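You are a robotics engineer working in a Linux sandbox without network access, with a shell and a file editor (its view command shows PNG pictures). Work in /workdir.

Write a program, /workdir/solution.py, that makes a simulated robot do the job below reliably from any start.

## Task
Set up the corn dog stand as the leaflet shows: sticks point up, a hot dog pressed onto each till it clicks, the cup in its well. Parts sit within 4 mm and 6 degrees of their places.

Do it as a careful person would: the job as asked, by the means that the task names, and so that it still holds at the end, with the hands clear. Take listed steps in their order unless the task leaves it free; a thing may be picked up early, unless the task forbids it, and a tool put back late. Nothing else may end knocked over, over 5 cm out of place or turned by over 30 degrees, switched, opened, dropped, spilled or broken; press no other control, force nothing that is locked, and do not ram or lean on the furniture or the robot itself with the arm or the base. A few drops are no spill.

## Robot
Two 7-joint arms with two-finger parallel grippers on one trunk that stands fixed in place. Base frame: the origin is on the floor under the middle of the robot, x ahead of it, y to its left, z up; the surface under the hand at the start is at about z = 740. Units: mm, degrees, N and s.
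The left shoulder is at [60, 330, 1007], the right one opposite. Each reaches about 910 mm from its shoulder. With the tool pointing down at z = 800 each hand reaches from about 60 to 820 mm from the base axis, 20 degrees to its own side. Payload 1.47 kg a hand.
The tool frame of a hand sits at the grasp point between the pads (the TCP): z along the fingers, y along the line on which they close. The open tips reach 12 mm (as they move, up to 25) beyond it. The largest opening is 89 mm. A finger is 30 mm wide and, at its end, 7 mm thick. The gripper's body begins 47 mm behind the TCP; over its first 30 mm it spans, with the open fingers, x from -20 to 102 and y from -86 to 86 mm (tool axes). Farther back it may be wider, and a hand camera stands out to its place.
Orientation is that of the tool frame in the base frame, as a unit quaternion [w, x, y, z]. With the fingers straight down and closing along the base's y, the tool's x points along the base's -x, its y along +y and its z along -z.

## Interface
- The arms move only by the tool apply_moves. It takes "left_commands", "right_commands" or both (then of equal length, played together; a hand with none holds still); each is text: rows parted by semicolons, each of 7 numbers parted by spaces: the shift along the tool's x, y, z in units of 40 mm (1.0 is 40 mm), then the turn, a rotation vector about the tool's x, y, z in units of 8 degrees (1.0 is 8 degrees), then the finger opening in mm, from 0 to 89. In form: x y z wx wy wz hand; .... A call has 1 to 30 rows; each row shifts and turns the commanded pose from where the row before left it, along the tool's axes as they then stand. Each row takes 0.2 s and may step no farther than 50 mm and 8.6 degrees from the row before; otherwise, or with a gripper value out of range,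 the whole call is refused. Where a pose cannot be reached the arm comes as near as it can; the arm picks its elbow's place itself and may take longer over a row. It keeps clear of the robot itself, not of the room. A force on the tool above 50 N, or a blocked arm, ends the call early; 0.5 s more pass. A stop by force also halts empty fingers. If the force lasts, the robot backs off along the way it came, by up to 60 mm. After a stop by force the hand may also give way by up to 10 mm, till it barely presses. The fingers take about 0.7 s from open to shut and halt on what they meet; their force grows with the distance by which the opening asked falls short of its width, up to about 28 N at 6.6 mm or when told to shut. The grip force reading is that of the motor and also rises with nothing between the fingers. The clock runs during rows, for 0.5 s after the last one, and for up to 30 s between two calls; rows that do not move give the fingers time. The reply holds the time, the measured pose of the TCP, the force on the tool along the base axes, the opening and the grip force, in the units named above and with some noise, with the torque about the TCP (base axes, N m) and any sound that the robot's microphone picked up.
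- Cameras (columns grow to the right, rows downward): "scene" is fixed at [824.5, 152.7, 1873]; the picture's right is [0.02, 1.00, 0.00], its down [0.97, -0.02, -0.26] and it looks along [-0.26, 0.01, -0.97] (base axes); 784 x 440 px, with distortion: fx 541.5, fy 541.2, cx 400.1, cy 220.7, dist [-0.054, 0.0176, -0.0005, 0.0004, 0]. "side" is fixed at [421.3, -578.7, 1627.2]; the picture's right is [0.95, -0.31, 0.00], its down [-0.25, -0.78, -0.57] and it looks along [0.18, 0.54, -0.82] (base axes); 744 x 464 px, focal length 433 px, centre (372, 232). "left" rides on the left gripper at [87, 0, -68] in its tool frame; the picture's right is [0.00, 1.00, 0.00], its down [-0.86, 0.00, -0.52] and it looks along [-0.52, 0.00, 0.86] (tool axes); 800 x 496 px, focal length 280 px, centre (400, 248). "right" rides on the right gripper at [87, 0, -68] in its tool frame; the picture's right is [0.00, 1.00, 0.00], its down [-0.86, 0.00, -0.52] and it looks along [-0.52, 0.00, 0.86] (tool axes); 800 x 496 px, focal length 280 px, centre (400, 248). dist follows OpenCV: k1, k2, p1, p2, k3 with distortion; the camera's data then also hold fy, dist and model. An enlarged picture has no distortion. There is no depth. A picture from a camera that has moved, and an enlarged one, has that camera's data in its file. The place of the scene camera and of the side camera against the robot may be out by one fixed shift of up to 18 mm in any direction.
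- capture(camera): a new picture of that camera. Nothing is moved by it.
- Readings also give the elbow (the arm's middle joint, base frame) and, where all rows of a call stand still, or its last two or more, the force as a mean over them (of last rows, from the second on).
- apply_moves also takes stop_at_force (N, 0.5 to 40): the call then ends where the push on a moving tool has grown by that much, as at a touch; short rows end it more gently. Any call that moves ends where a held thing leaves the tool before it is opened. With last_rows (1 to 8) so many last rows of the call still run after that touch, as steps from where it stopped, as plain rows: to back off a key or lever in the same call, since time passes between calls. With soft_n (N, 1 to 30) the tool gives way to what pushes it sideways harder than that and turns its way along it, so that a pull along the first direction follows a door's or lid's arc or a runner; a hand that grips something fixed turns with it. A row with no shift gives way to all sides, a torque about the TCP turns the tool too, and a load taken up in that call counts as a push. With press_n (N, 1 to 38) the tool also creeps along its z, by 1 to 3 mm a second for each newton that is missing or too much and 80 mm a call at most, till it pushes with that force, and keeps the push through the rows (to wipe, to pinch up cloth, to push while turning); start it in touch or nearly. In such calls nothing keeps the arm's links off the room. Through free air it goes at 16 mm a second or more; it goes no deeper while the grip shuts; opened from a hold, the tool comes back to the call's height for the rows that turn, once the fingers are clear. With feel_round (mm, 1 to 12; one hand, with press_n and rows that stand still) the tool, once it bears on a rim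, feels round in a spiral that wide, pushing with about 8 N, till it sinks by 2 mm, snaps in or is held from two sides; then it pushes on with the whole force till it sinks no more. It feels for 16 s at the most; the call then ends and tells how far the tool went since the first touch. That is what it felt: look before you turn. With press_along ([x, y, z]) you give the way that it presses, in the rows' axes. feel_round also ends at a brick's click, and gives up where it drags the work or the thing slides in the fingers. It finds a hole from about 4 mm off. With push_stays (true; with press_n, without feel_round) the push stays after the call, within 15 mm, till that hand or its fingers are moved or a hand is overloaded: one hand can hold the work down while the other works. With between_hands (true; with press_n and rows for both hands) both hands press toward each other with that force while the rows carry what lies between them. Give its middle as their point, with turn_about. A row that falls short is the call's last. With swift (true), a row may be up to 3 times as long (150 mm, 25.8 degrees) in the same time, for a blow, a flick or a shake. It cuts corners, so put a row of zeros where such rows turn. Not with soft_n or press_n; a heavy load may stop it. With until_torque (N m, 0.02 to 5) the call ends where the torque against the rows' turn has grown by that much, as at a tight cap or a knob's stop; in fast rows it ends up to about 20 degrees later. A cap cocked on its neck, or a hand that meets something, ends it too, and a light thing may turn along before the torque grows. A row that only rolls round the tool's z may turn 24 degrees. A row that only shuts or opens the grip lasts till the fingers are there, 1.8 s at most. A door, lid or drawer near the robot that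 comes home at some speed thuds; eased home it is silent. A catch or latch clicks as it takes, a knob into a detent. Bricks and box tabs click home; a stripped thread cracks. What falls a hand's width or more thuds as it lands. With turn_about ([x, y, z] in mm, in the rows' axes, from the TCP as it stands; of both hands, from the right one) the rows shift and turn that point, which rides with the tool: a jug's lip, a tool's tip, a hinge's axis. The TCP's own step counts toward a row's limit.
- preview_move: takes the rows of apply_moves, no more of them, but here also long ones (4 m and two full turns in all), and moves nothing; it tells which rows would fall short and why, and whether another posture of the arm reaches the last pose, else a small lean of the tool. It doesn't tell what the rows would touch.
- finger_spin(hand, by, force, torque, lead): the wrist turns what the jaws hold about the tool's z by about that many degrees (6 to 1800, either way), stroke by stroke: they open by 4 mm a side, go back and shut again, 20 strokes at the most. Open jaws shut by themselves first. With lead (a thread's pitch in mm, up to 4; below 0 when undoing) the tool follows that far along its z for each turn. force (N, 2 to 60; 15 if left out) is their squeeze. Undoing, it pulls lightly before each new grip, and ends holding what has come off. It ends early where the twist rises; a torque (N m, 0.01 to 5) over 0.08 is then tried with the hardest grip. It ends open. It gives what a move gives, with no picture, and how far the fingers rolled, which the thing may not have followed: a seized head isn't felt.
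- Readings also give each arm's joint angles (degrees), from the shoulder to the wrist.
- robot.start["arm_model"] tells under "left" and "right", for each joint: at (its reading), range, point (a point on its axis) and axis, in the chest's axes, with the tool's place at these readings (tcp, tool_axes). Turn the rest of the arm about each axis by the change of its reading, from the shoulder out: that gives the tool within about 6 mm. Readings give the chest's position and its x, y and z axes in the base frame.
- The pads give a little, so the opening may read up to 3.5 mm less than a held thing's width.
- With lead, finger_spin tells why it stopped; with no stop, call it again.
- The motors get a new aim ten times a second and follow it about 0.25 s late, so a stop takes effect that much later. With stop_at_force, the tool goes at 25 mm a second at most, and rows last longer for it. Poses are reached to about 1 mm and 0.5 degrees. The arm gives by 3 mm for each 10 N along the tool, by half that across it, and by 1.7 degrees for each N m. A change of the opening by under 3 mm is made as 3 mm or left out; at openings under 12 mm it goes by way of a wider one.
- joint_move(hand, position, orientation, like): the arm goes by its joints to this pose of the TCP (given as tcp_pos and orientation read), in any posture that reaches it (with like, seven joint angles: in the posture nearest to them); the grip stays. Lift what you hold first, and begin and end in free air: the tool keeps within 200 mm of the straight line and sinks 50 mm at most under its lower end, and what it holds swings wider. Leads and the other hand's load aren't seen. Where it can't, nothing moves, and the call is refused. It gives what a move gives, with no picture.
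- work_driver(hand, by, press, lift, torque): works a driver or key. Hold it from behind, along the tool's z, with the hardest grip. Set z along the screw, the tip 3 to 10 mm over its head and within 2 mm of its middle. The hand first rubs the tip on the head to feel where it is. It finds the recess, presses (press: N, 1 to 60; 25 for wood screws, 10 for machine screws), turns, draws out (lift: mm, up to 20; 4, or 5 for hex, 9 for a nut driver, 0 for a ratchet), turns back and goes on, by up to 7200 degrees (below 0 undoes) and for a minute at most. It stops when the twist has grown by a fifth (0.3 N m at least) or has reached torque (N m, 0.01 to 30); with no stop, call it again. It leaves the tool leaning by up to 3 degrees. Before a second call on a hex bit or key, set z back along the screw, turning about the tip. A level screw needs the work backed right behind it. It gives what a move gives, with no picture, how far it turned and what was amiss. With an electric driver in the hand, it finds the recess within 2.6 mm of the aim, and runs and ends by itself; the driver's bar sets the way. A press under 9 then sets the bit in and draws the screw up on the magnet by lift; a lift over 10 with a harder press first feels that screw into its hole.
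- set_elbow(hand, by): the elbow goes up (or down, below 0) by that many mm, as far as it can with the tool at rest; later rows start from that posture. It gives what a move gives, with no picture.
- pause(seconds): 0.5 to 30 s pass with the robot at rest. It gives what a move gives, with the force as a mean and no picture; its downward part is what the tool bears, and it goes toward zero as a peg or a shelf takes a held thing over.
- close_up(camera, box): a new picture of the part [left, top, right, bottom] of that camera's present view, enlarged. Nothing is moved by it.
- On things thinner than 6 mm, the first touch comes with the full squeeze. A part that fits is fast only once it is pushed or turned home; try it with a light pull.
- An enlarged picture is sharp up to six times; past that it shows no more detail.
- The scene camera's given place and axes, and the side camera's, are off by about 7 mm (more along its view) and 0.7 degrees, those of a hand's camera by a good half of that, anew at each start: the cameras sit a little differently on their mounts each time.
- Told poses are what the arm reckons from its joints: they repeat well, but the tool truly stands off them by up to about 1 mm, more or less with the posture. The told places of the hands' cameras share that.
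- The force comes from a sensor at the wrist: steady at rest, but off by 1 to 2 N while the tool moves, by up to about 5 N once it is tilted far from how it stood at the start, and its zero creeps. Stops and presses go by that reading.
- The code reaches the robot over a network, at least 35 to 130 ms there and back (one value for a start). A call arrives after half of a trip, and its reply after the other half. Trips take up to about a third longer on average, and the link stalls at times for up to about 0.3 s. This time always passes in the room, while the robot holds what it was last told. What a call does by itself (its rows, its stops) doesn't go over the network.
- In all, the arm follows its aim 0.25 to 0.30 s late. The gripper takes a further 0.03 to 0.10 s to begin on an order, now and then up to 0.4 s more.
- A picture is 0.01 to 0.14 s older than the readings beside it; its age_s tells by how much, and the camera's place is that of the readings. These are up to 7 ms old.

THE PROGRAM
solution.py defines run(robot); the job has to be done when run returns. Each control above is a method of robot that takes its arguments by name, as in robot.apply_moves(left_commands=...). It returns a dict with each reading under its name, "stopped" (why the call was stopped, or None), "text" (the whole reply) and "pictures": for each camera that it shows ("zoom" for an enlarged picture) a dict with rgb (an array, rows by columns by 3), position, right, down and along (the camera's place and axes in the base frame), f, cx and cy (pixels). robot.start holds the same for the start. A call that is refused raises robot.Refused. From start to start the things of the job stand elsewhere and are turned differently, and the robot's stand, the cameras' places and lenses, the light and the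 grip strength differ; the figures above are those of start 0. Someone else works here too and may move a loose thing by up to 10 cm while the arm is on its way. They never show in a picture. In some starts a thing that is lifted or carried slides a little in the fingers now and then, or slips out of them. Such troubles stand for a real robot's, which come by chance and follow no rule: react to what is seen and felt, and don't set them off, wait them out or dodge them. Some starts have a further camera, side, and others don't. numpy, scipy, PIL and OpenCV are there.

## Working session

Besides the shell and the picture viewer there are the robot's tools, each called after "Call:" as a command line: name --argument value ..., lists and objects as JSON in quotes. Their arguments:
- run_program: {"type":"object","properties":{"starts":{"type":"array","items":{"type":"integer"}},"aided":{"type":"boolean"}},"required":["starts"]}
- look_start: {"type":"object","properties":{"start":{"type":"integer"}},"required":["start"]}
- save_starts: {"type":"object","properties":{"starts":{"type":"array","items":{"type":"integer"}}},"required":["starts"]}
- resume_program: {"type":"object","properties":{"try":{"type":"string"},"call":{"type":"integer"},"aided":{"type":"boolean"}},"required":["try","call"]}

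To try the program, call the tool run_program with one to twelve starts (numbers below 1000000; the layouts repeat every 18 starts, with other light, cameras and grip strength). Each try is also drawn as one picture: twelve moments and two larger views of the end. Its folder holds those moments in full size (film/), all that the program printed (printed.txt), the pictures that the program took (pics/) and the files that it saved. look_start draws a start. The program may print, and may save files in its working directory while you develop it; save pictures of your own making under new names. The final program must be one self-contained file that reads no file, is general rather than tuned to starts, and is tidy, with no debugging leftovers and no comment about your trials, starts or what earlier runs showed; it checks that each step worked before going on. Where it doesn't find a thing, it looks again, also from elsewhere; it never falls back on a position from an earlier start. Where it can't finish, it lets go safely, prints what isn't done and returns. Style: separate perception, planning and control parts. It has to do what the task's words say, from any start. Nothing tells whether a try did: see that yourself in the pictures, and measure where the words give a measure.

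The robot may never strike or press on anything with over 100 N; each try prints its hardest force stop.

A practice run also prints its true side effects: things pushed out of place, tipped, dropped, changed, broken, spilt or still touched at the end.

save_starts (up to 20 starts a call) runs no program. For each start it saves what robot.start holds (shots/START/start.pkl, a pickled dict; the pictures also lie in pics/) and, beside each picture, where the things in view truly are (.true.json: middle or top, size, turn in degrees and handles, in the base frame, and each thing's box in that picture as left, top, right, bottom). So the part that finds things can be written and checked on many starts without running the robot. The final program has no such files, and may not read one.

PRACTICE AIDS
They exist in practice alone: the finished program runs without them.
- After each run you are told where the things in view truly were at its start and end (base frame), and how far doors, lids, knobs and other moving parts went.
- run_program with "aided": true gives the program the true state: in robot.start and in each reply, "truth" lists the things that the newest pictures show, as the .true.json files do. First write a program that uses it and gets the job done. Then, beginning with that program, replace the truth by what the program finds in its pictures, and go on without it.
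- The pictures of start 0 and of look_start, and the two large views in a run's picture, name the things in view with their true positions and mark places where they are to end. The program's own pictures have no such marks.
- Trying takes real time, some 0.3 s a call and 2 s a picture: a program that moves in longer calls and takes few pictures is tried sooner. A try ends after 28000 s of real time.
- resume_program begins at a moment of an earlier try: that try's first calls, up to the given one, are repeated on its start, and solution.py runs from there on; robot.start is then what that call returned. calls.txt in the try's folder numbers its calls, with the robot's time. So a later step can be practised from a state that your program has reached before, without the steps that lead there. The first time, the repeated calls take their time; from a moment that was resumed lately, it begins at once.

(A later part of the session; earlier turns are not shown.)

```bash
cd /workdir && cat src/a_head.py src/b_see.py
```

```text
"""Set up the corn dog stand: six sticks into the block, a hot dog onto each, the cup into its well.

Units are mm, N and radians unless a name says otherwise; places are in the robot's base frame.
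The file has five parts: geometry, perception, planning, control and the job itself.
"""
import copy
import itertools
from dataclasses import dataclass, field

import cv2
import numpy as np
from scipy import ndimage
from scipy.optimize import least_squares
from scipy.spatial.transform import Rotation

# ======================================================================================
# Geometry: the parts' dimensions and small helpers
# ======================================================================================

UP = np.array([0.0, 0.0, 1.0])
HANDS = ("left", "right")
NOMINAL_TABLE_Z = 740.0

BLOCK_SIZE = (360.0, 100.0, 36.0)
HOLE_OFFSETS = -155.0 + 46.0 * np.arange(6)   # along the block, from its middle toward the well
HOLE_RADIUS, HOLE_DEPTH, CHAMFER = 3.5, 30.0, 2.0
HOT_DOG_RISE = 56.5                           # of a hot dog's foot over the block, once it has clicked
WELL_OFFSET, WELL_MOUTH, WELL_DEPTH = 137.0, 32.0, 24.0


@dataclass(frozen=True)
class Kind:
    """A kind of round part."""
    name: str
    radius: float
    length: float
    opening: float        # finger opening for taking it and for letting it go
    profile: tuple        # (distance from the foot, radius) along its outside

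    def radius_at(self, distances):
        return np.interp(distances, *np.array(self.profile).T)


STICK = Kind("stick", 2.9, 150.0, 20.0, ((0, 2.6), (0.6, 2.9), (138, 2.9), (150, 0.8)))
HOT_DOG = Kind("hot dog", 10.8, 125.0, 30.0,
               ((0, 5.5), (0.4, 6.9), (1.6, 8.2), (3.5, 9.3), (5.9, 10.1), (8.7, 10.65), (11.8, 10.8),
                (114, 10.8), (116.8, 10.5), (119.5, 9.4), (121.8, 7.7), (123.5, 5.4), (124.6, 2.8), (125, 0)))
CUP = Kind("cup", 29.0, 130.0, 67.0, ((0, 29), (130, 29)))


@dataclass(frozen=True)
class Tray:
    """A plate with two notched rails across which six parts lie."""
    length: float
    width: float
    plate: float          # thickness of the plate
    rail_offset: float    # from the middle line to the middle of a rail
    rail_top: float       # height of the pegs on the rails
    part_height: float    # height of the axis of a part in its notches


STICK_REST = Tray(260.0, 110.0, 6.0, 42.0, 22.0, 21.0)
RIBBED_BOARD = Tray(270.0, 140.0, 6.0, 38.0, 21.0, 20.3)
TRAY_OF = {STICK: STICK_REST, HOT_DOG: RIBBED_BOARD}
RAIL_WIDTH = 10.0
NOTCH_OFFSETS = 43.0 * (np.arange(6) - 2.5)
LEAFLET_WIDTH, LEAFLET_DEPTH, LEAFLET_HEIGHT = 430.0, 160.0, 267.0
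LEAFLET_SLANT = np.hypot(LEAFLET_DEPTH, LEAFLET_HEIGHT)


def unit(vector):
    vector = np.asarray(vector, float)
    return vector / np.linalg.norm(vector, axis=-1, keepdims=True)


def heading(angle):
    return np.array([np.cos(angle), np.sin(angle), 0.0])


def bearing(vector):
    return float(np.arctan2(vector[1], vector[0]))


def turn(rotation_vector):
    return Rotation.from_rotvec(rotation_vector).as_matrix()


def axes_from(z_axis, x_hint):
    """The rotation matrix with this z axis and its x axis nearest to the hint."""
    z = unit(z_axis)
    x = unit(np.asarray(x_hint, float) - z * np.dot(x_hint, z))
    return np.column_stack([x, np.cross(z, x), z])


def angle_between(a, b):
    return float(np.arccos(np.clip(np.dot(unit(a), unit(b)), -1.0, 1.0)))


def turn_between(axes, other):
    return float(np.arccos(np.clip((np.trace(axes.T @ other) - 1) / 2, -1.0, 1.0)))


def level(vector):
    return np.asarray(vector, float) * [1.0, 1.0, 0.0]


@dataclass(frozen=True, eq=False)
class Pose:
    """A frame: its origin and its axes as columns."""
    p: np.ndarray
    R: np.ndarray

    def to_base(self, points):
        return np.asarray(points, float) @ self.R.T + self.p

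    def to_local(self, points):
        return (np.asarray(points, float) - self.p) @ self.R

    def shifted(self, shift):
        return Pose(self.p + shift, self.R)

    def __matmul__(self, other):
        return Pose(self.to_base(other.p), self.R @ other.R)

    def inverse(self):
        return Pose(-self.p @ self.R, self.R.T)


def flat_pose(x, y, z, yaw):
    return Pose(np.array([x, y, z], float), turn(UP * yaw))


def lies_within(pose, size, point):
    return bool((np.abs(pose.to_local(point)[:2]) < np.array(size) / 2).all())


def leaflet_face(leaflet):
    """The middle of the leaflet's face: z up its slope, x toward its back."""
    slope = np.array([LEAFLET_DEPTH, 0.0, LEAFLET_HEIGHT])
    return leaflet @ Pose(slope / 2, axes_from(slope, [1, 0, 0]))


@dataclass(frozen=True, eq=False)
class Part:
    """A round part: its foot (the end that goes down) and the axis from there to its head."""
    kind: Kind
    foot: np.ndarray
    axis: np.ndarray
    girth: float = 1.0    # how thick it looks, against its kind; a squeezed hot dog is slimmer

    def at(self, distance):
        return self.foot + np.multiply.outer(distance, self.axis)

    @property
    def middle(self):
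        return self.at(self.kind.length / 2)

    @property
    def head(self):
        return self.at(self.kind.length)

    def moved(self, pose):
        return Part(self.kind, pose.to_base(self.foot), pose.R @ self.axis, self.girth)

    def reversed(self):
        return Part(self.kind, self.head, -self.axis, self.girth)

    def motion_to(self, other):
        """The least motion that lays this part onto the other."""
        axes = Rotation.align_vectors([other.axis], [self.axis])[0].as_matrix()
        return Pose(other.middle - axes @ self.middle, axes)

    def distance_to(self, other):
        return float(max(np.linalg.norm(self.foot - other.foot), np.linalg.norm(self.head - other.head)))


@dataclass
class Scene:
    """What is known of the table."""
    table_z: float = NOMINAL_TABLE_Z
    block: Pose = None                             # middle of the top face, x toward the well
    trays: dict = field(default_factory=dict)      # Tray -> Pose on the table, x along the rails
    leaflet: Pose = None                           # middle of its front foot, x toward its back
    cup: Part = None
    loose: list = field(default_factory=list)      # sticks and hot dogs that lie about
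    sticks: dict = field(default_factory=dict)     # hole number -> the stick that stands in it
    hot_dogs: dict = field(default_factory=dict)   # hole number -> the hot dog on that stick
    doubt: float = 0.0                             # how far off all of these places may be

    def hole(self, number):
        return self.block.to_base([HOLE_OFFSETS[number], 0.0, 0.0])

    def well(self):
        return self.block.to_base([WELL_OFFSET, 0.0, 0.0])

    def goal(self, kind, number=None):
        """Where a part is to end."""
        if kind is CUP:
            return Part(CUP, self.well() - WELL_DEPTH * UP, UP)
        return Part(kind, self.hole(number) + (HOT_DOG_RISE if kind is HOT_DOG else -HOLE_DEPTH) * UP, UP)

    def on_block(self, point):
        return lies_within(self.block, BLOCK_SIZE[:2], point)

    def tray_under(self, point):
        for tray, pose in self.trays.items():
            if lies_within(pose, (tray.length, tray.width), point):
                return tray
        return None

    def resting_height(self, kind, point):
        """How high the axis of a stick or hot dog is likely to be that lies at this place."""
        tray = self.tray_under(point)
        if tray is TRAY_OF[kind]:
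            return self.table_z + tray.part_height
        return self.table_z + kind.radius + (tray.rail_top if tray else BLOCK_SIZE[2] * self.on_block(point))

    def cup_is_in(self):
        return self.cup is not None and self.on_block(self.cup.foot)

    def move_block(self, pose):
        """Note that the block, with all that stands in it, is at this pose."""
        if self.block:
            motion = pose @ self.block.inverse()
            self.cup = self.cup.moved(motion) if self.cup_is_in() else self.cup
            for parts in (self.sticks, self.hot_dogs):
                parts.update({number: part.moved(motion) for number, part in parts.items()})
        self.block = pose

    def move_tray(self, tray, pose):
        """Note that the tray, with all that lies on it, is at this pose."""
        if tray in self.trays:
            motion = pose @ self.trays[tray].inverse()
            self.loose = [part.moved(motion) if self.tray_under(part.middle) is tray else part
                          for part in self.loose]
        self.trays[tray] = pose

    def parts(self):
        cups = [self.cup] if self.cup else []
        return [*self.loose, *self.sticks.values(), *self.hot_dogs.values(), *cups]


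# ======================================================================================
# Perception: pictures, outlines fitted to their edges, and the search for things
# ======================================================================================

def told_pose(picture):
    """Where the camera is said to be: axes right, down, along."""
    axes = np.column_stack([picture["right"], picture["down"], picture["along"]])
    return Pose(np.array(picture["position"], float), Rotation.from_matrix(axes).as_matrix())


class View:
    """A picture with the pinhole camera that took it."""

    def __init__(self, picture, pose):
        self.pose = pose
        self.focal = np.array([picture["f"], picture.get("fy", picture["f"])], float)
        self.centre = np.array([picture["cx"], picture["cy"]], float) - 0.5
        rgb = np.ascontiguousarray(picture["rgb"])
        if np.any(picture.get("dist", 0)):
            lens = np.diag([*self.focal, 1.0])
            lens[:2, 2] = self.centre
            rgb = cv2.undistort(rgb, lens, np.array(picture["dist"], float))
        self.rgb = rgb.astype(np.float32)
        self.open = np.zeros(rgb.shape[:2], np.float32)     # 1 where nothing of the robot is in the way
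        self.open[3:-3, 3:-3] = 1.0

    def project(self, points):
        local = self.pose.to_local(points)
        return self.centre + self.focal * local[..., :2] / np.maximum(local[..., 2:], 1e-3)

    def ray(self, pixels):
        flat = (np.asarray(pixels, float) - self.centre) / self.focal
        return unit(np.concatenate([flat, np.ones_like(flat[..., :1])], -1) @ self.pose.R.T)

    def pixel_size(self, point):
        return float(self.pose.to_local(point)[2] / self.focal[0])

    def sees(self, points):
        return sample(self.open, self.project(points)) > 0.99

    def without(self, *solids):
        """This view with what lies behind these solids, each given by points round it, left out."""
        view = copy.copy(self)
        view.open = self.open.copy()
        for points in solids:
            if self.pose.to_local(points)[:, 2].min() > 2.0:
                hull = cv2.convexHull(np.rint(self.project(points).clip(-1e4, 1e4)).astype(np.int32))
                cv2.fillConvexPoly(view.open, hull, 0.0)
        return view


def ball_solids(centres, radii):
    directions = unit([d for d in itertools.product((-1, 0, 1), repeat=3) if any(d)])
    return centres[:, None] + 1.04 * radii[:, None, None] * directions


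def part_solid(part, margin):
    ring = (part.kind.radius + margin) * circle(12) @ axes_from(part.axis, [0.6, 0.8, 0.1])[:, :2].T
    return np.vstack([part.at(-margin) + ring, part.at(part.kind.length + margin) + ring])


def box_solid(pose, size):
    return pose.to_base(np.array(list(itertools.product((-0.5, 0.5), repeat=3))) * size)


def leaflet_solid(leaflet, margin):
    return box_solid(leaflet_face(leaflet), [1.0, LEAFLET_WIDTH + 2 * margin, LEAFLET_SLANT + 2 * margin])


def sample(image, pixels):
    """Bilinear values of an image at pixels of any shape; 0 outside it."""
    flat = np.asarray(pixels, np.float32).reshape(-1, 2).clip(-1e4, 1e4)
    count = len(flat)
    grid = np.resize(flat, (count // 4096 + 1, min(count + 1, 4096), 2))
    values = cv2.remap(image, grid, None, cv2.INTER_LINEAR)
    return values.reshape(-1, *image.shape[2:])[:count].reshape(np.shape(pixels)[:-1] + image.shape[2:])


def circle(count):
    angles = np.linspace(0.0, 2 * np.pi, count, endpoint=False)
    return np.column_stack([np.cos(angles), np.sin(angles)])


# ---- outlines: what the edges of a thing look like from an eye ------------------------

@dataclass
class Outline:
    """Points on visible edges, the edges' directions there, and which of the points show."""
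    points: np.ndarray
    tangents: np.ndarray
    shown: np.ndarray

    @staticmethod
    def join(*outlines):
        return Outline(np.vstack([o.points for o in outlines]), np.vstack([o.tangents for o in outlines]),
                       np.concatenate([o.shown for o in outlines]))

    def moved(self, pose):
        return Outline(pose.to_base(self.points), self.tangents @ pose.R.T, self.shown)


def rectangle_outline(length, width, z, spacing=5.0):
    corners = np.array([[1, 1, 0], [-1, 1, 0], [-1, -1, 0], [1, -1, 0]]) * [length / 2, width / 2, 0] + z * UP
    sides = []
    for start, end in zip(corners, np.roll(corners, 1, 0)):
        points = np.linspace(start, end, int(np.linalg.norm(end - start) / spacing))[1:-1]
        sides.append(Outline(points, np.tile(unit(end - start), (len(points), 1)), np.ones(len(points), bool)))
    return Outline.join(*sides)


def ring_outline(centre, radius, count):
    spokes = np.column_stack([circle(count), np.zeros(count)])
    return Outline(centre + radius * spokes, np.cross(UP, spokes), np.ones(count, bool))


def block_outline(block, eye, holes):
    """The edges of the block's top, of its well and of these holes."""
    eye = block.to_local(eye)
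    edges = [rectangle_outline(*BLOCK_SIZE[:2], 0.0), ring_outline([WELL_OFFSET, 0, 0], WELL_MOUTH, 24)]
    for number in holes:
        mouth = np.array([HOLE_OFFSETS[number], 0.0, 0.0])
        throat = ring_outline(mouth - CHAMFER * UP, HOLE_RADIUS, 12)
        exits = throat.points + (eye - throat.points) * CHAMFER / (eye[2] + CHAMFER)
        throat.shown = np.linalg.norm(exits - mouth, axis=1) < HOLE_RADIUS + CHAMFER - 0.3
        edges.append(throat)
    return Outline.join(*edges).moved(block)


def side_outline(part, eye, distances):
    """Both sides of a part, at these distances from its foot."""
    offset = eye - part.foot
    toward = offset - part.axis * (offset @ part.axis)
    cosine = min(part.kind.radius / np.linalg.norm(toward), 1.0)
    toward, side = cosine * unit(toward), np.sqrt(1 - cosine ** 2) * unit(np.cross(part.axis, toward))
    radii = part.girth * part.kind.radius_at(distances)[:, None]
    points = np.vstack([part.at(distances) + radii * (toward + way * side) for way in (1, -1)])
    return Outline(points, np.tile(part.axis, (len(points), 1)), np.ones(len(points), bool))


def end_outline(part, eye, way, count=11):
    """The silhouette round the part's foot (way -1) or head (way 1)."""
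    ray = unit((part.head if way > 0 else part.foot) - eye)
    side = unit(np.cross(part.axis, ray))
    angles = np.linspace(-1.15, 1.15, count)[:, None]
    normals = way * np.cos(angles) * np.cross(ray, side) + np.sin(angles) * side
    along = normals @ part.axis
    spokes = normals - along[:, None] * part.axis
    across = np.maximum(np.linalg.norm(spokes, axis=1), 1e-6)
    distances, radii = (np.array(part.kind.profile) * [1.0, part.girth]).T
    outermost = np.argmax(np.outer(along, distances) + np.outer(across, radii), 1)
    points = part.at(distances[outermost]) + spokes * (radii[outermost] / across)[:, None]
    return Outline(points, np.cross(normals, ray), np.ones(count, bool))


# ---- fitting an outline to the edges in pictures --------------------------------------

EDGE_CONTRAST = 2.0        # grey levels per pixel that count as an edge


def in_picture(view, outline):
    """The outline's pixels, its normals there, and which of its points can be seen."""
    pixels = view.project(outline.points)
    planes = np.cross(outline.tangents, outline.points - view.pose.p) @ view.pose.R
    return pixels, unit(planes[:, :2] + 1e-9), outline.shown & (sample(view.open, pixels) > 0.99)


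def nearest_edges(view, pixels, normals, reach):
    """Along each normal, how far off the best edge within reach lies, and its contrast."""
    offsets = np.arange(-reach - 2.5, reach + 2.6, 0.5)
    lines = pixels[:, None] + offsets[:, None] * normals[:, None]
    beside = (normals[:, ::-1] * [1, -1])[:, None]
    colours = sum(sample(view.rgb, lines + step * beside) for step in (-1.0, 0.0, 1.0)) / 3
    slope = 2 * np.sqrt((ndimage.gaussian_filter1d(colours, 1.6, 1, order=1) ** 2).mean(2))
    before, here, after = slope[:, 4:-6], slope[:, 5:-5], slope[:, 6:-4]
    offsets = offsets[5:-5]
    merit = here * np.exp(-(offsets / reach) ** 2) * ((here > before) & (here >= after))
    best = np.arange(len(pixels)), merit.argmax(1)
    bend = np.minimum(before - 2 * here + after, -1e-6)[best]
    offset = offsets[best[1]] + np.clip(0.25 * (before - after)[best] / bend, -0.25, 0.25)
    return offset, here[best] * (merit[best] > 0)


@dataclass
class Fit:
    values: np.ndarray
    spread: np.ndarray      # how uncertain each value is
    seen: np.ndarray        # for each point of the outline: could it be seen
    matched: np.ndarray     # and does an edge run through it

    def support(self, which=slice(None)):
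        return self.matched[which].sum() / max(self.seen[which].sum(), 1)


def fit_outline(views, outline_of, spread, reaches, start=None):
    """The values for which outline_of(values, view) runs along the pictures' edges.

    The values are expected to be 0 give or take spread; edges are sought within each reach (pixels)
    in turn.
    """
    spread = np.asarray(spread, float)
    values = np.zeros(len(spread)) if start is None else np.array(start, float)

    def pixels_at(trial):
        return np.vstack([view.project(outline_of(trial, view).points) for view in views])

    for reach in reaches:
        found = []
        for view in views:
            pixels, normals, seen = in_picture(view, outline_of(values, view))
            found.append((pixels, normals, seen, *nearest_edges(view, pixels, normals, reach)))
        pixels, normals, seen, offsets, contrast = (np.concatenate(column) for column in zip(*found))
        steps = np.diag(spread * 1e-3)
        slopes = np.column_stack([((pixels_at(values + step) - pixels) * normals).sum(1) for step in steps]) * 1e3
        trust = seen * np.clip(contrast / EDGE_CONTRAST - 0.5, 0.0, 1.0)
        change, misfit = np.zeros(len(spread)), offsets
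        for tolerance in np.geomspace(reach, max(0.5, reach / 6), 6):
            weights = trust / (1 + (misfit / tolerance) ** 2) ** 2
            normal = slopes.T @ (weights[:, None] * slopes) + np.eye(len(spread))
            change = np.linalg.solve(normal, slopes.T @ (weights * offsets) - values / spread)
            misfit = offsets - slopes @ change
        values = values + change * spread
    return Fit(values, spread * np.sqrt(np.diag(np.linalg.inv(normal))), seen,
               seen & (contrast > EDGE_CONTRAST) & (np.abs(misfit) < 1.0))


def nudge(values):
    """The small motion with this shift and this rotation vector."""
    return Pose(np.asarray(values[:3], float), turn(values[3:6]))


def slid(pose, values):
    """The level pose shifted along its own x, y and z and turned about its z."""
    return pose @ flat_pose(*values[:4])
```

```bash
cd /workdir && cat src/b_see2.py src/b_see3.py
```

```text
# ---- finding things anywhere on the table, by their colours and shapes ----------------

# Middle and half range of brightness, red against green, and blue against both, all as
# logarithms and taken against the table's own.
WOOD = ((0.60, -0.08, -0.07), (0.42, 0.19, 0.19))
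PALE_WOOD = ((0.70, -0.14, 0.02), (0.50, 0.19, 0.25))
BLUE = ((0.10, -0.60, 0.85), (0.70, 0.38, 0.45))
WHITE = ((0.70, -0.19, 0.25), (0.58, 0.16, 0.17))
RED = ((-0.15, 0.48, -0.45), (0.70, 0.28, 0.40))
GREY = ((0.00, -0.22, 0.30), (1.40, 0.15, 0.20))
COLOUR_OF = {STICK: PALE_WOOD, HOT_DOG: RED}

CELL = 2.0
TABLE_GRID = np.stack(np.meshgrid(np.arange(260.0, 1060.0, CELL), np.arange(-660.0, 660.0, CELL),
                                  indexing="ij"), -1)


def at_height(places, z):
    return np.concatenate([places, np.full_like(places[..., :1], z)], -1)


def likeness(view, colour, table_z):
    """For each pixel, how well it has this colour: 0 to 1."""
    red, green, blue = cv2.split(np.log(cv2.GaussianBlur(view.rgb, (0, 0), 0.6) + 8.0))
    tints = cv2.merge([(red + green + blue) / 3, red - green, blue - (red + green) / 2])
    table = at_height(TABLE_GRID[70:280:4, 100:-100:4].reshape(-1, 2), table_z)
    table_tint = np.median(sample(tints, view.project(table[view.sees(table)])), 0)
    off = ((tints - table_tint - np.float32(colour[0])) / np.float32(colour[1])) ** 2
    return np.exp(-(off * off).sum(2))


class TopView:
    """A picture of one value per pixel, laid onto a level plane over the table."""

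    BORDER = 150        # cells; templates reach no farther

    def __init__(self, view, image, z):
        laid = sample(image * view.open, view.project(at_height(TABLE_GRID, z)))
        self.cells = np.pad(laid, self.BORDER)

    def mean(self, template, yaw=0.0):
        """For each place, the mean value at the template's points, with it laid there at this yaw."""
        rows, columns = TABLE_GRID.shape[:2]
        offsets = np.rint(template @ turn(UP * yaw)[:2, :2].T / CELL).astype(int) + self.BORDER
        total = np.zeros((rows, columns), np.float32)
        for i, j in offsets:
            total += self.cells[i:i + rows, j:j + columns]
        return total / len(offsets)


def lattice(xs, ys):
    return np.array([(x, y) for x in xs for y in ys], float)


def frame_points(length, width, along=8, across=3):
    """Points round a rectangle."""
    x, y = length / 2, width / 2
    return np.vstack([lattice(np.linspace(-x, x, along), (-y, y)),
                      lattice((-x, x), np.linspace(-y, y, across + 2)[1:-1])])


def best_places(score_at, yaws, count=1, footprint=(60.0, 60.0)):
    """The highest peaks of score_at(yaw) over places and yaws, as (score, x, y, yaw), best first."""
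    best = np.full(TABLE_GRID.shape[:2], -np.inf, np.float32)
    best_yaw = np.zeros_like(best)
    for yaw in yaws:
        score = score_at(yaw)
        best_yaw[score > best] = yaw
        best = np.maximum(best, score)
    peaks = []
    for _ in range(count):
        cell = np.unravel_index(best.argmax(), best.shape)
        peaks.append((float(best[cell]), *TABLE_GRID[cell], float(best_yaw[cell])))
        offsets = (TABLE_GRID - TABLE_GRID[cell]) @ turn(UP * best_yaw[cell])[:2, :2]
        best[(np.abs(offsets) < footprint).all(2)] = -np.inf
    return peaks


def find_block(view, table_z):
    """The block's pose, or None."""
    length, width, height = BLOCK_SIZE
    z = table_z + height
    wood = TopView(view, likeness(view, WOOD, table_z), z)
    inside, outside = frame_points(length - 14, width - 14), frame_points(length + 50, width + 50)
    (score, x, y, yaw), = best_places(lambda yaw: wood.mean(inside, yaw) - wood.mean(outside, yaw),
                                      np.radians(np.arange(0, 180, 3)))
    if score < 0.5:
        return None
    fits = []
    for guess in (flat_pose(x, y, z, yaw), flat_pose(x, y, z, yaw + np.pi)):
        fit = fit_outline([view], lambda values, _: block_outline(slid(guess, values), view.pose.p, []),
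                          [8, 8, 12, 0.05], (6, 3, 2))
        fits.append((fit.matched.sum(), slid(guess, fit.values * [1, 1, 0, 1])))
    return max(fits, key=lambda fit: fit[0])[1]


def find_tray(view, tray, table_z):
    """The tray's pose, or None."""
    colours = {STICK_REST: (BLUE,), RIBBED_BOARD: (WHITE, RED)}[tray]
    own = TopView(view, sum(likeness(view, colour, table_z) for colour in colours).clip(0, 1),
                  table_z + tray.plate)
    inside = frame_points(tray.length - 12, tray.width - 12, 12, 4)
    outside = frame_points(tray.length + 36, tray.width + 36, 12, 4)
    (score, x, y, yaw), = best_places(lambda yaw: own.mean(inside, yaw) - own.mean(outside, yaw),
                                      np.radians(np.arange(0, 180, 3)))
    return flat_pose(x, y, table_z, yaw) if score > 0.5 else None


def find_leaflet(view, table_z):
    """The leaflet's pose, or None. It faces the robot and leans away from it."""
    white = likeness(view, WHITE, table_z)
    strips = []
    for share, sign in ((-0.07, -1), (0.06, 1), (0.5, 1), (0.94, 1), (1.07, -1)):
        x, y = share * LEAFLET_DEPTH, LEAFLET_WIDTH / 2
        layer = TopView(view, white, table_z + share * LEAFLET_HEIGHT)
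        strips.append((layer, lattice([x], np.linspace(12 - y, y - 12, 8)), sign / (2.5 + sign / 2)))
        if sign > 0:
            strips += [(layer, lattice([x], (12 - y, y - 12)), 0.2), (layer, lattice([x], (-y - 14, y + 14)), -0.2)]
    (score, x, y, yaw), = best_places(
        lambda yaw: sum(weight * layer.mean(points, yaw) for layer, points, weight in strips),
        np.radians(np.arange(-45, 46, 3)))
    return flat_pose(x, y, table_z, yaw) if score > 0.6 else None


def find_rods(view, kind, table_z, z, count=9):
    """Sticks or hot dogs that lie at about this height, as (score, part); either end may be the foot."""
    top = TopView(view, likeness(view, COLOUR_OF[kind], table_z), z)
    half, flank = kind.length / 2, kind.radius + 5.0
    stretches = [np.linspace(6 - half, -4, 7), np.linspace(4, half - 6, 7)]
    beyond = np.array([-14.0, -7.0, 7.0, 14.0]) + [-half, -half, half, half]
    core = (-0.6 * kind.radius, 0.6 * kind.radius) if kind is HOT_DOG else (0.0,)

    def ridge(xs, yaw):
        flanks = [top.mean(lattice(xs, [y]), yaw) for y in (-flank, flank)]
        return top.mean(lattice(xs, core), yaw) - np.maximum(*flanks)

    def score_at(yaw):
        return np.minimum(*(ridge(xs, yaw) for xs in stretches)) - 0.6 * ridge(beyond, yaw).clip(0)

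    peaks = best_places(score_at, np.radians(np.arange(0, 180, 2)), count, (half, kind.radius + 7.0))
    return [(score, Part(kind, np.array([x, y, z]) - half * heading(yaw), heading(yaw)))
            for score, x, y, yaw in peaks if score > 0.15]


def find_cups(view, table_z, count=3):
    """Where the standing cup may be, as (score, part): its mouth is a disc of plain grey."""
    grey = likeness(view, GREY, table_z)
    dark_grey = grey * (1 - likeness(view, WHITE, table_z))
    plain, dark = (TopView(view, image, table_z + CUP.length) for image in (grey, dark_grey))
    disc = np.vstack([radius * circle(count) for radius, count in ((8, 4), (17, 10), (25, 16))])
    score = (0.5 * plain.mean(disc) + 0.5 * dark.mean(25 * circle(24))
             - 0.7 * dark.mean(37 * circle(24)) - 0.3 * plain.mean(37 * circle(24)))
    return [(score, Part(CUP, np.array([x, y, table_z]), UP))
            for score, x, y, _ in best_places(lambda _: score, [0.0], count, (40.0, 40.0)) if score > 0.25]


# ---- measuring things whose place is roughly known ------------------------------------

def seen_through(view, correction):
    """How things seem moved in this view if its camera truly stands off by this correction."""
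    return view.pose @ correction.inverse() @ view.pose.inverse()


def calibrate_mount(views, block, holes, height_spread):
    """From views of the block out of different postures: the mount's correction, the block, the support."""
    def outline_of(values, view):
        return block_outline(seen_through(view, nudge(values[4:])) @ slid(block, values), view.pose.p, holes)

    fit = fit_outline(views, outline_of, [10, 10, height_spread, 0.05, 4, 4, 4, 0.01, 0.01, 0.01],
                      (14, 8, 4, 2, 2))
    return nudge(fit.values[4:]), slid(block, fit.values), fit.support()


def tray_outline(tray, pose):
    return rectangle_outline(tray.length, tray.width, tray.plate).moved(pose)


def calibrate_fixed_camera(view, seen_block, scene):
    """The true pose of a fixed camera, to which the block, now measured, seemed to be at seen_block."""
    view = copy.copy(view)
    view.pose = view.pose.shifted(scene.block.p - seen_block.p)
    outline = Outline.join(block_outline(scene.block, view.pose.p, []),
                           *(tray_outline(tray, pose) for tray, pose in scene.trays.items()))
    fit = fit_outline([view], lambda values, _: outline.moved(seen_through(view, nudge(values))),
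                      [15, 15, 15, 0.012, 0.012, 0.012], (5, 3, 2, 2))
    return view.pose @ nudge(fit.values)


def measure_block(views, block, holes, spread, reaches):
    """The block's pose, and the share of its edges that are seen there."""
    fit = fit_outline(views, lambda values, view: block_outline(slid(block, values), view.pose.p, holes),
                      spread, reaches)
    return slid(block, fit.values), fit.support()


def measure_tray(views, tray, pose):
    fit = fit_outline(views, lambda values, _: tray_outline(tray, slid(pose, values)),
                      [8, 8, 0.1, 0.05], (10, 6, 3, 2))
    return slid(pose, fit.values), fit.support()


def part_outline(part, eye, floor=-np.inf):
    """What shows of a part above the floor: both sides, its foot, and its head or rim."""
    sides = side_outline(part, eye, np.linspace(3.0, part.kind.length - 3.0, 37))
    if part.kind is CUP:
        head = ring_outline(np.zeros(3), CUP.radius, 60).moved(Pose(part.head, axes_from(part.axis, [1, 0.1, 0])))
    else:
        head = end_outline(part, eye, 1)
    outline = Outline.join(sides, end_outline(part, eye, -1), head)
    outline.shown = outline.points[:, 2] > floor
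    return outline


SIDES, ENDS, FOOT, HEAD = slice(0, 74), slice(74, None), slice(74, 85), slice(85, None)   # of those points


class PartFitter:
    """Fits a part to views by six values: shifts across it, sideways and along it, turns about the
    first two of these ways (at the pivot, a distance from its foot), and a change of its girth."""

    def __init__(self, views, part, pivot=None, across=(0.3, 0.1, 1.0), floor=-np.inf):
        self.views, self.part, self.floor = views, part, floor
        pivot = part.kind.length / 2 if pivot is None else pivot
        self.frame = Pose(part.at(pivot), axes_from(part.axis, across))

    def part_at(self, values):
        part = self.part.moved(self.frame @ nudge([*values[:5], 0.0]) @ self.frame.inverse())
        return Part(part.kind, part.foot, part.axis, part.girth + values[5])

    def outline_at(self, values, view):
        return part_outline(self.part_at(values), view.pose.p, self.floor)

    def fit(self, spread, reaches, starts=(None,)):
        """The part and its fit; of several starts, the one that ends best."""
        fit = max((fit_outline(self.views, self.outline_at, spread, reaches, start) for start in starts),
                  key=lambda fit: 2 * fit.matched.sum() - fit.seen.sum())
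        return self.part_at(fit.values), fit

    def likeliest(self, guesses, count, reach=3.0):
        """The guesses with the most outline points that have an edge within reach."""
        def evidence(values):
            total = 0.0
            for view in self.views:
                pixels, normals, seen = in_picture(view, self.outline_at(values, view))
                contrast = nearest_edges(view, pixels, normals, reach)[1]
                total += (np.clip(contrast / EDGE_CONTRAST - 1.0, -1.0, 1.0) * seen).sum()
            return total

        return sorted(guesses, key=evidence, reverse=True)[:count]


def guesses_round(centres, **steps):
    """All ways of adding the steps, given by the names of a part's six values, to the centres."""
    names = ("across", "sideways", "along", "swing", "tilt", "girth")
    grid = np.array(list(itertools.product(*(steps.get(name, [0.0]) for name in names))))
    return [np.asarray(centre) + offset for centre in centres for offset in grid]


def fitter_in_hand(views, part, tool):
    """A fitter for a part that may have slid along the pads and turned between them."""
    return PartFitter(views, part, (tool.p - part.foot) @ part.axis, np.cross(tool.R[:, 1], part.axis))


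def check_in_hand(view, part, tool):
    """The held part as the hand's own camera shows it, and whether it sits where it was thought to."""
    fitter, spread = fitter_in_hand([view], part, tool), np.array([0.5, 1.0, 1.5, 0.004, 0.004, 0.05])
    centred = fitter.fit(spread * [0.01, 1, 0.01, 1, 0.01, 1], (4, 2))[1].values
    starts = fitter.likeliest(guesses_round([centred], along=np.arange(-6.0, 6.1, 0.75)), 2, 1.5)
    found, fit = fitter.fit(spread, (2, 2), starts)
    moved = np.abs(view.project([found.foot, found.head]) - view.project([part.foot, part.head]))[:, 1].max()
    return found, moved < 2.5 and min(fit.support(SIDES), fit.support(ENDS)) > 0.6


def measure_in_hand(own_view, side_view, part, tool):
    """The held part after it has slid or turned, or None."""
    both = fitter_in_hand([own_view, side_view], part, tool)
    starts = fitter_in_hand([side_view], part, tool).likeliest(
        guesses_round([np.zeros(6)], across=np.arange(-15.0, 15.1, 2.5), tilt=np.radians(np.arange(-44, 45, 2))), 5)
    starts = both.likeliest(guesses_round(starts, along=np.arange(-30.0, 30.1, 2.0)), 6)
    found, fit = both.fit([8.0, 1.0, 15.0, 0.005, 0.4, 0.05], (4, 3, 2, 2), starts)
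    return found if fit.support() > 0.55 else None


def measure_lying(views, rod, search):
    """The stick or hot dog that lies near this guess, or None; search lets it lie at any height and slant."""
    fitter = PartFitter(views, rod, across=views[0].pose.p - rod.middle if search else UP)
    if search:
        starts = fitter.likeliest(guesses_round([np.zeros(6)], across=np.arange(-30.0, 45.0, 3.0),
                                                tilt=np.radians(np.arange(-24, 25, 3))), 4)
        starts = fitter.likeliest(guesses_round(starts, along=np.arange(-16.0, 16.1, 2.0)), 4)
        found, fit = fitter.fit([20.0, 4.0, 10.0, 0.05, 0.2, 0.03], (4, 3, 2, 2), starts)
    else:
        found, fit = fitter.fit([0.5, 3.0, 4.0, 0.03, 0.005, 0.03], (6, 4, 2, 2))
    return found if fit.support(SIDES) > 0.7 and fit.support(ENDS) > 0.55 else None


def with_foot_first(views, rod):
    """The rod with its blunt end (a stick) or its bored end (a hot dog) as the foot."""
    def evidence(part):
        if part.kind is STICK:
            return sum(blunt_end_evidence(view, part) for view in views)
        return sum(bore_evidence(view, part) for view in views)

    return max((rod, rod.reversed()), key=evidence)


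def blunt_end_evidence(view, stick):
    """How much the stick's colour keeps to its full width up to its foot."""
    side = unit(np.cross(stick.axis, stick.foot - view.pose.p))
    points = stick.at(np.arange(2.0, 6.0))[:, None] + np.outer([-1.9, 0.0, 1.9], side)
    left, middle, right = np.log(sample(view.rgb, view.project(points)).mean(0) + 12.0)
    return -float(np.linalg.norm((left + right) / 2 - middle))


def bore_evidence(view, hot_dog):
    """Above 0 if the foot shows a dark bore, below 0 if it faces the camera and shows none."""
    if unit(view.pose.p - hot_dog.foot) @ hot_dog.axis > -0.45:
        return 0.0
    spokes = circle(12) @ axes_from(hot_dog.axis, [0.3, 0.1, 1.0])[:, :2].T
    bore, skin = (sample(view.rgb[..., 0], view.project(hot_dog.at(depth) + radius * spokes))
                  for depth, radius in ((0.0, 2.0), (1.5, 7.5)))
    return float(0.65 - np.median(bore) / max(np.median(skin), 1.0))


def measure_standing(views, part, block):
    """The stick, or the hot dog on it, that leans a little about its hole; None if it isn't there."""
    top = block.p[2]
    fitter = PartFitter(views, part, top - HOLE_DEPTH / 2 - part.foot[2], level(views[0].pose.R[:, 2]), top + 1)
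    leans = np.linspace(-0.045, 0.045, 7)
    starts = fitter.likeliest(guesses_round([np.zeros(6)], swing=leans, tilt=leans), 3)
    found, fit = fitter.fit([0.5, 0.5, 0.3 if part.kind is STICK else 1.0, 0.025, 0.025, 0.03], (4, 3, 2, 2), starts)
    return found if fit.support(SIDES) > 0.58 and fit.support(ENDS) > 0.55 else None


def measure_cup(views, cup, within):
    """The upright cup that stands within so many mm of this guess, or None."""
    fitter, steps = PartFitter(views, cup), np.arange(-within, within + 0.1, 2.5)
    starts = fitter.likeliest(guesses_round([np.zeros(6)], across=steps, sideways=steps), 3)
    found, fit = fitter.fit([within, within, 0.5, 0.002, 0.002, 0.001], (4, 3, 2, 2), starts)
    return found if fit.support(HEAD) > 0.7 else None
```

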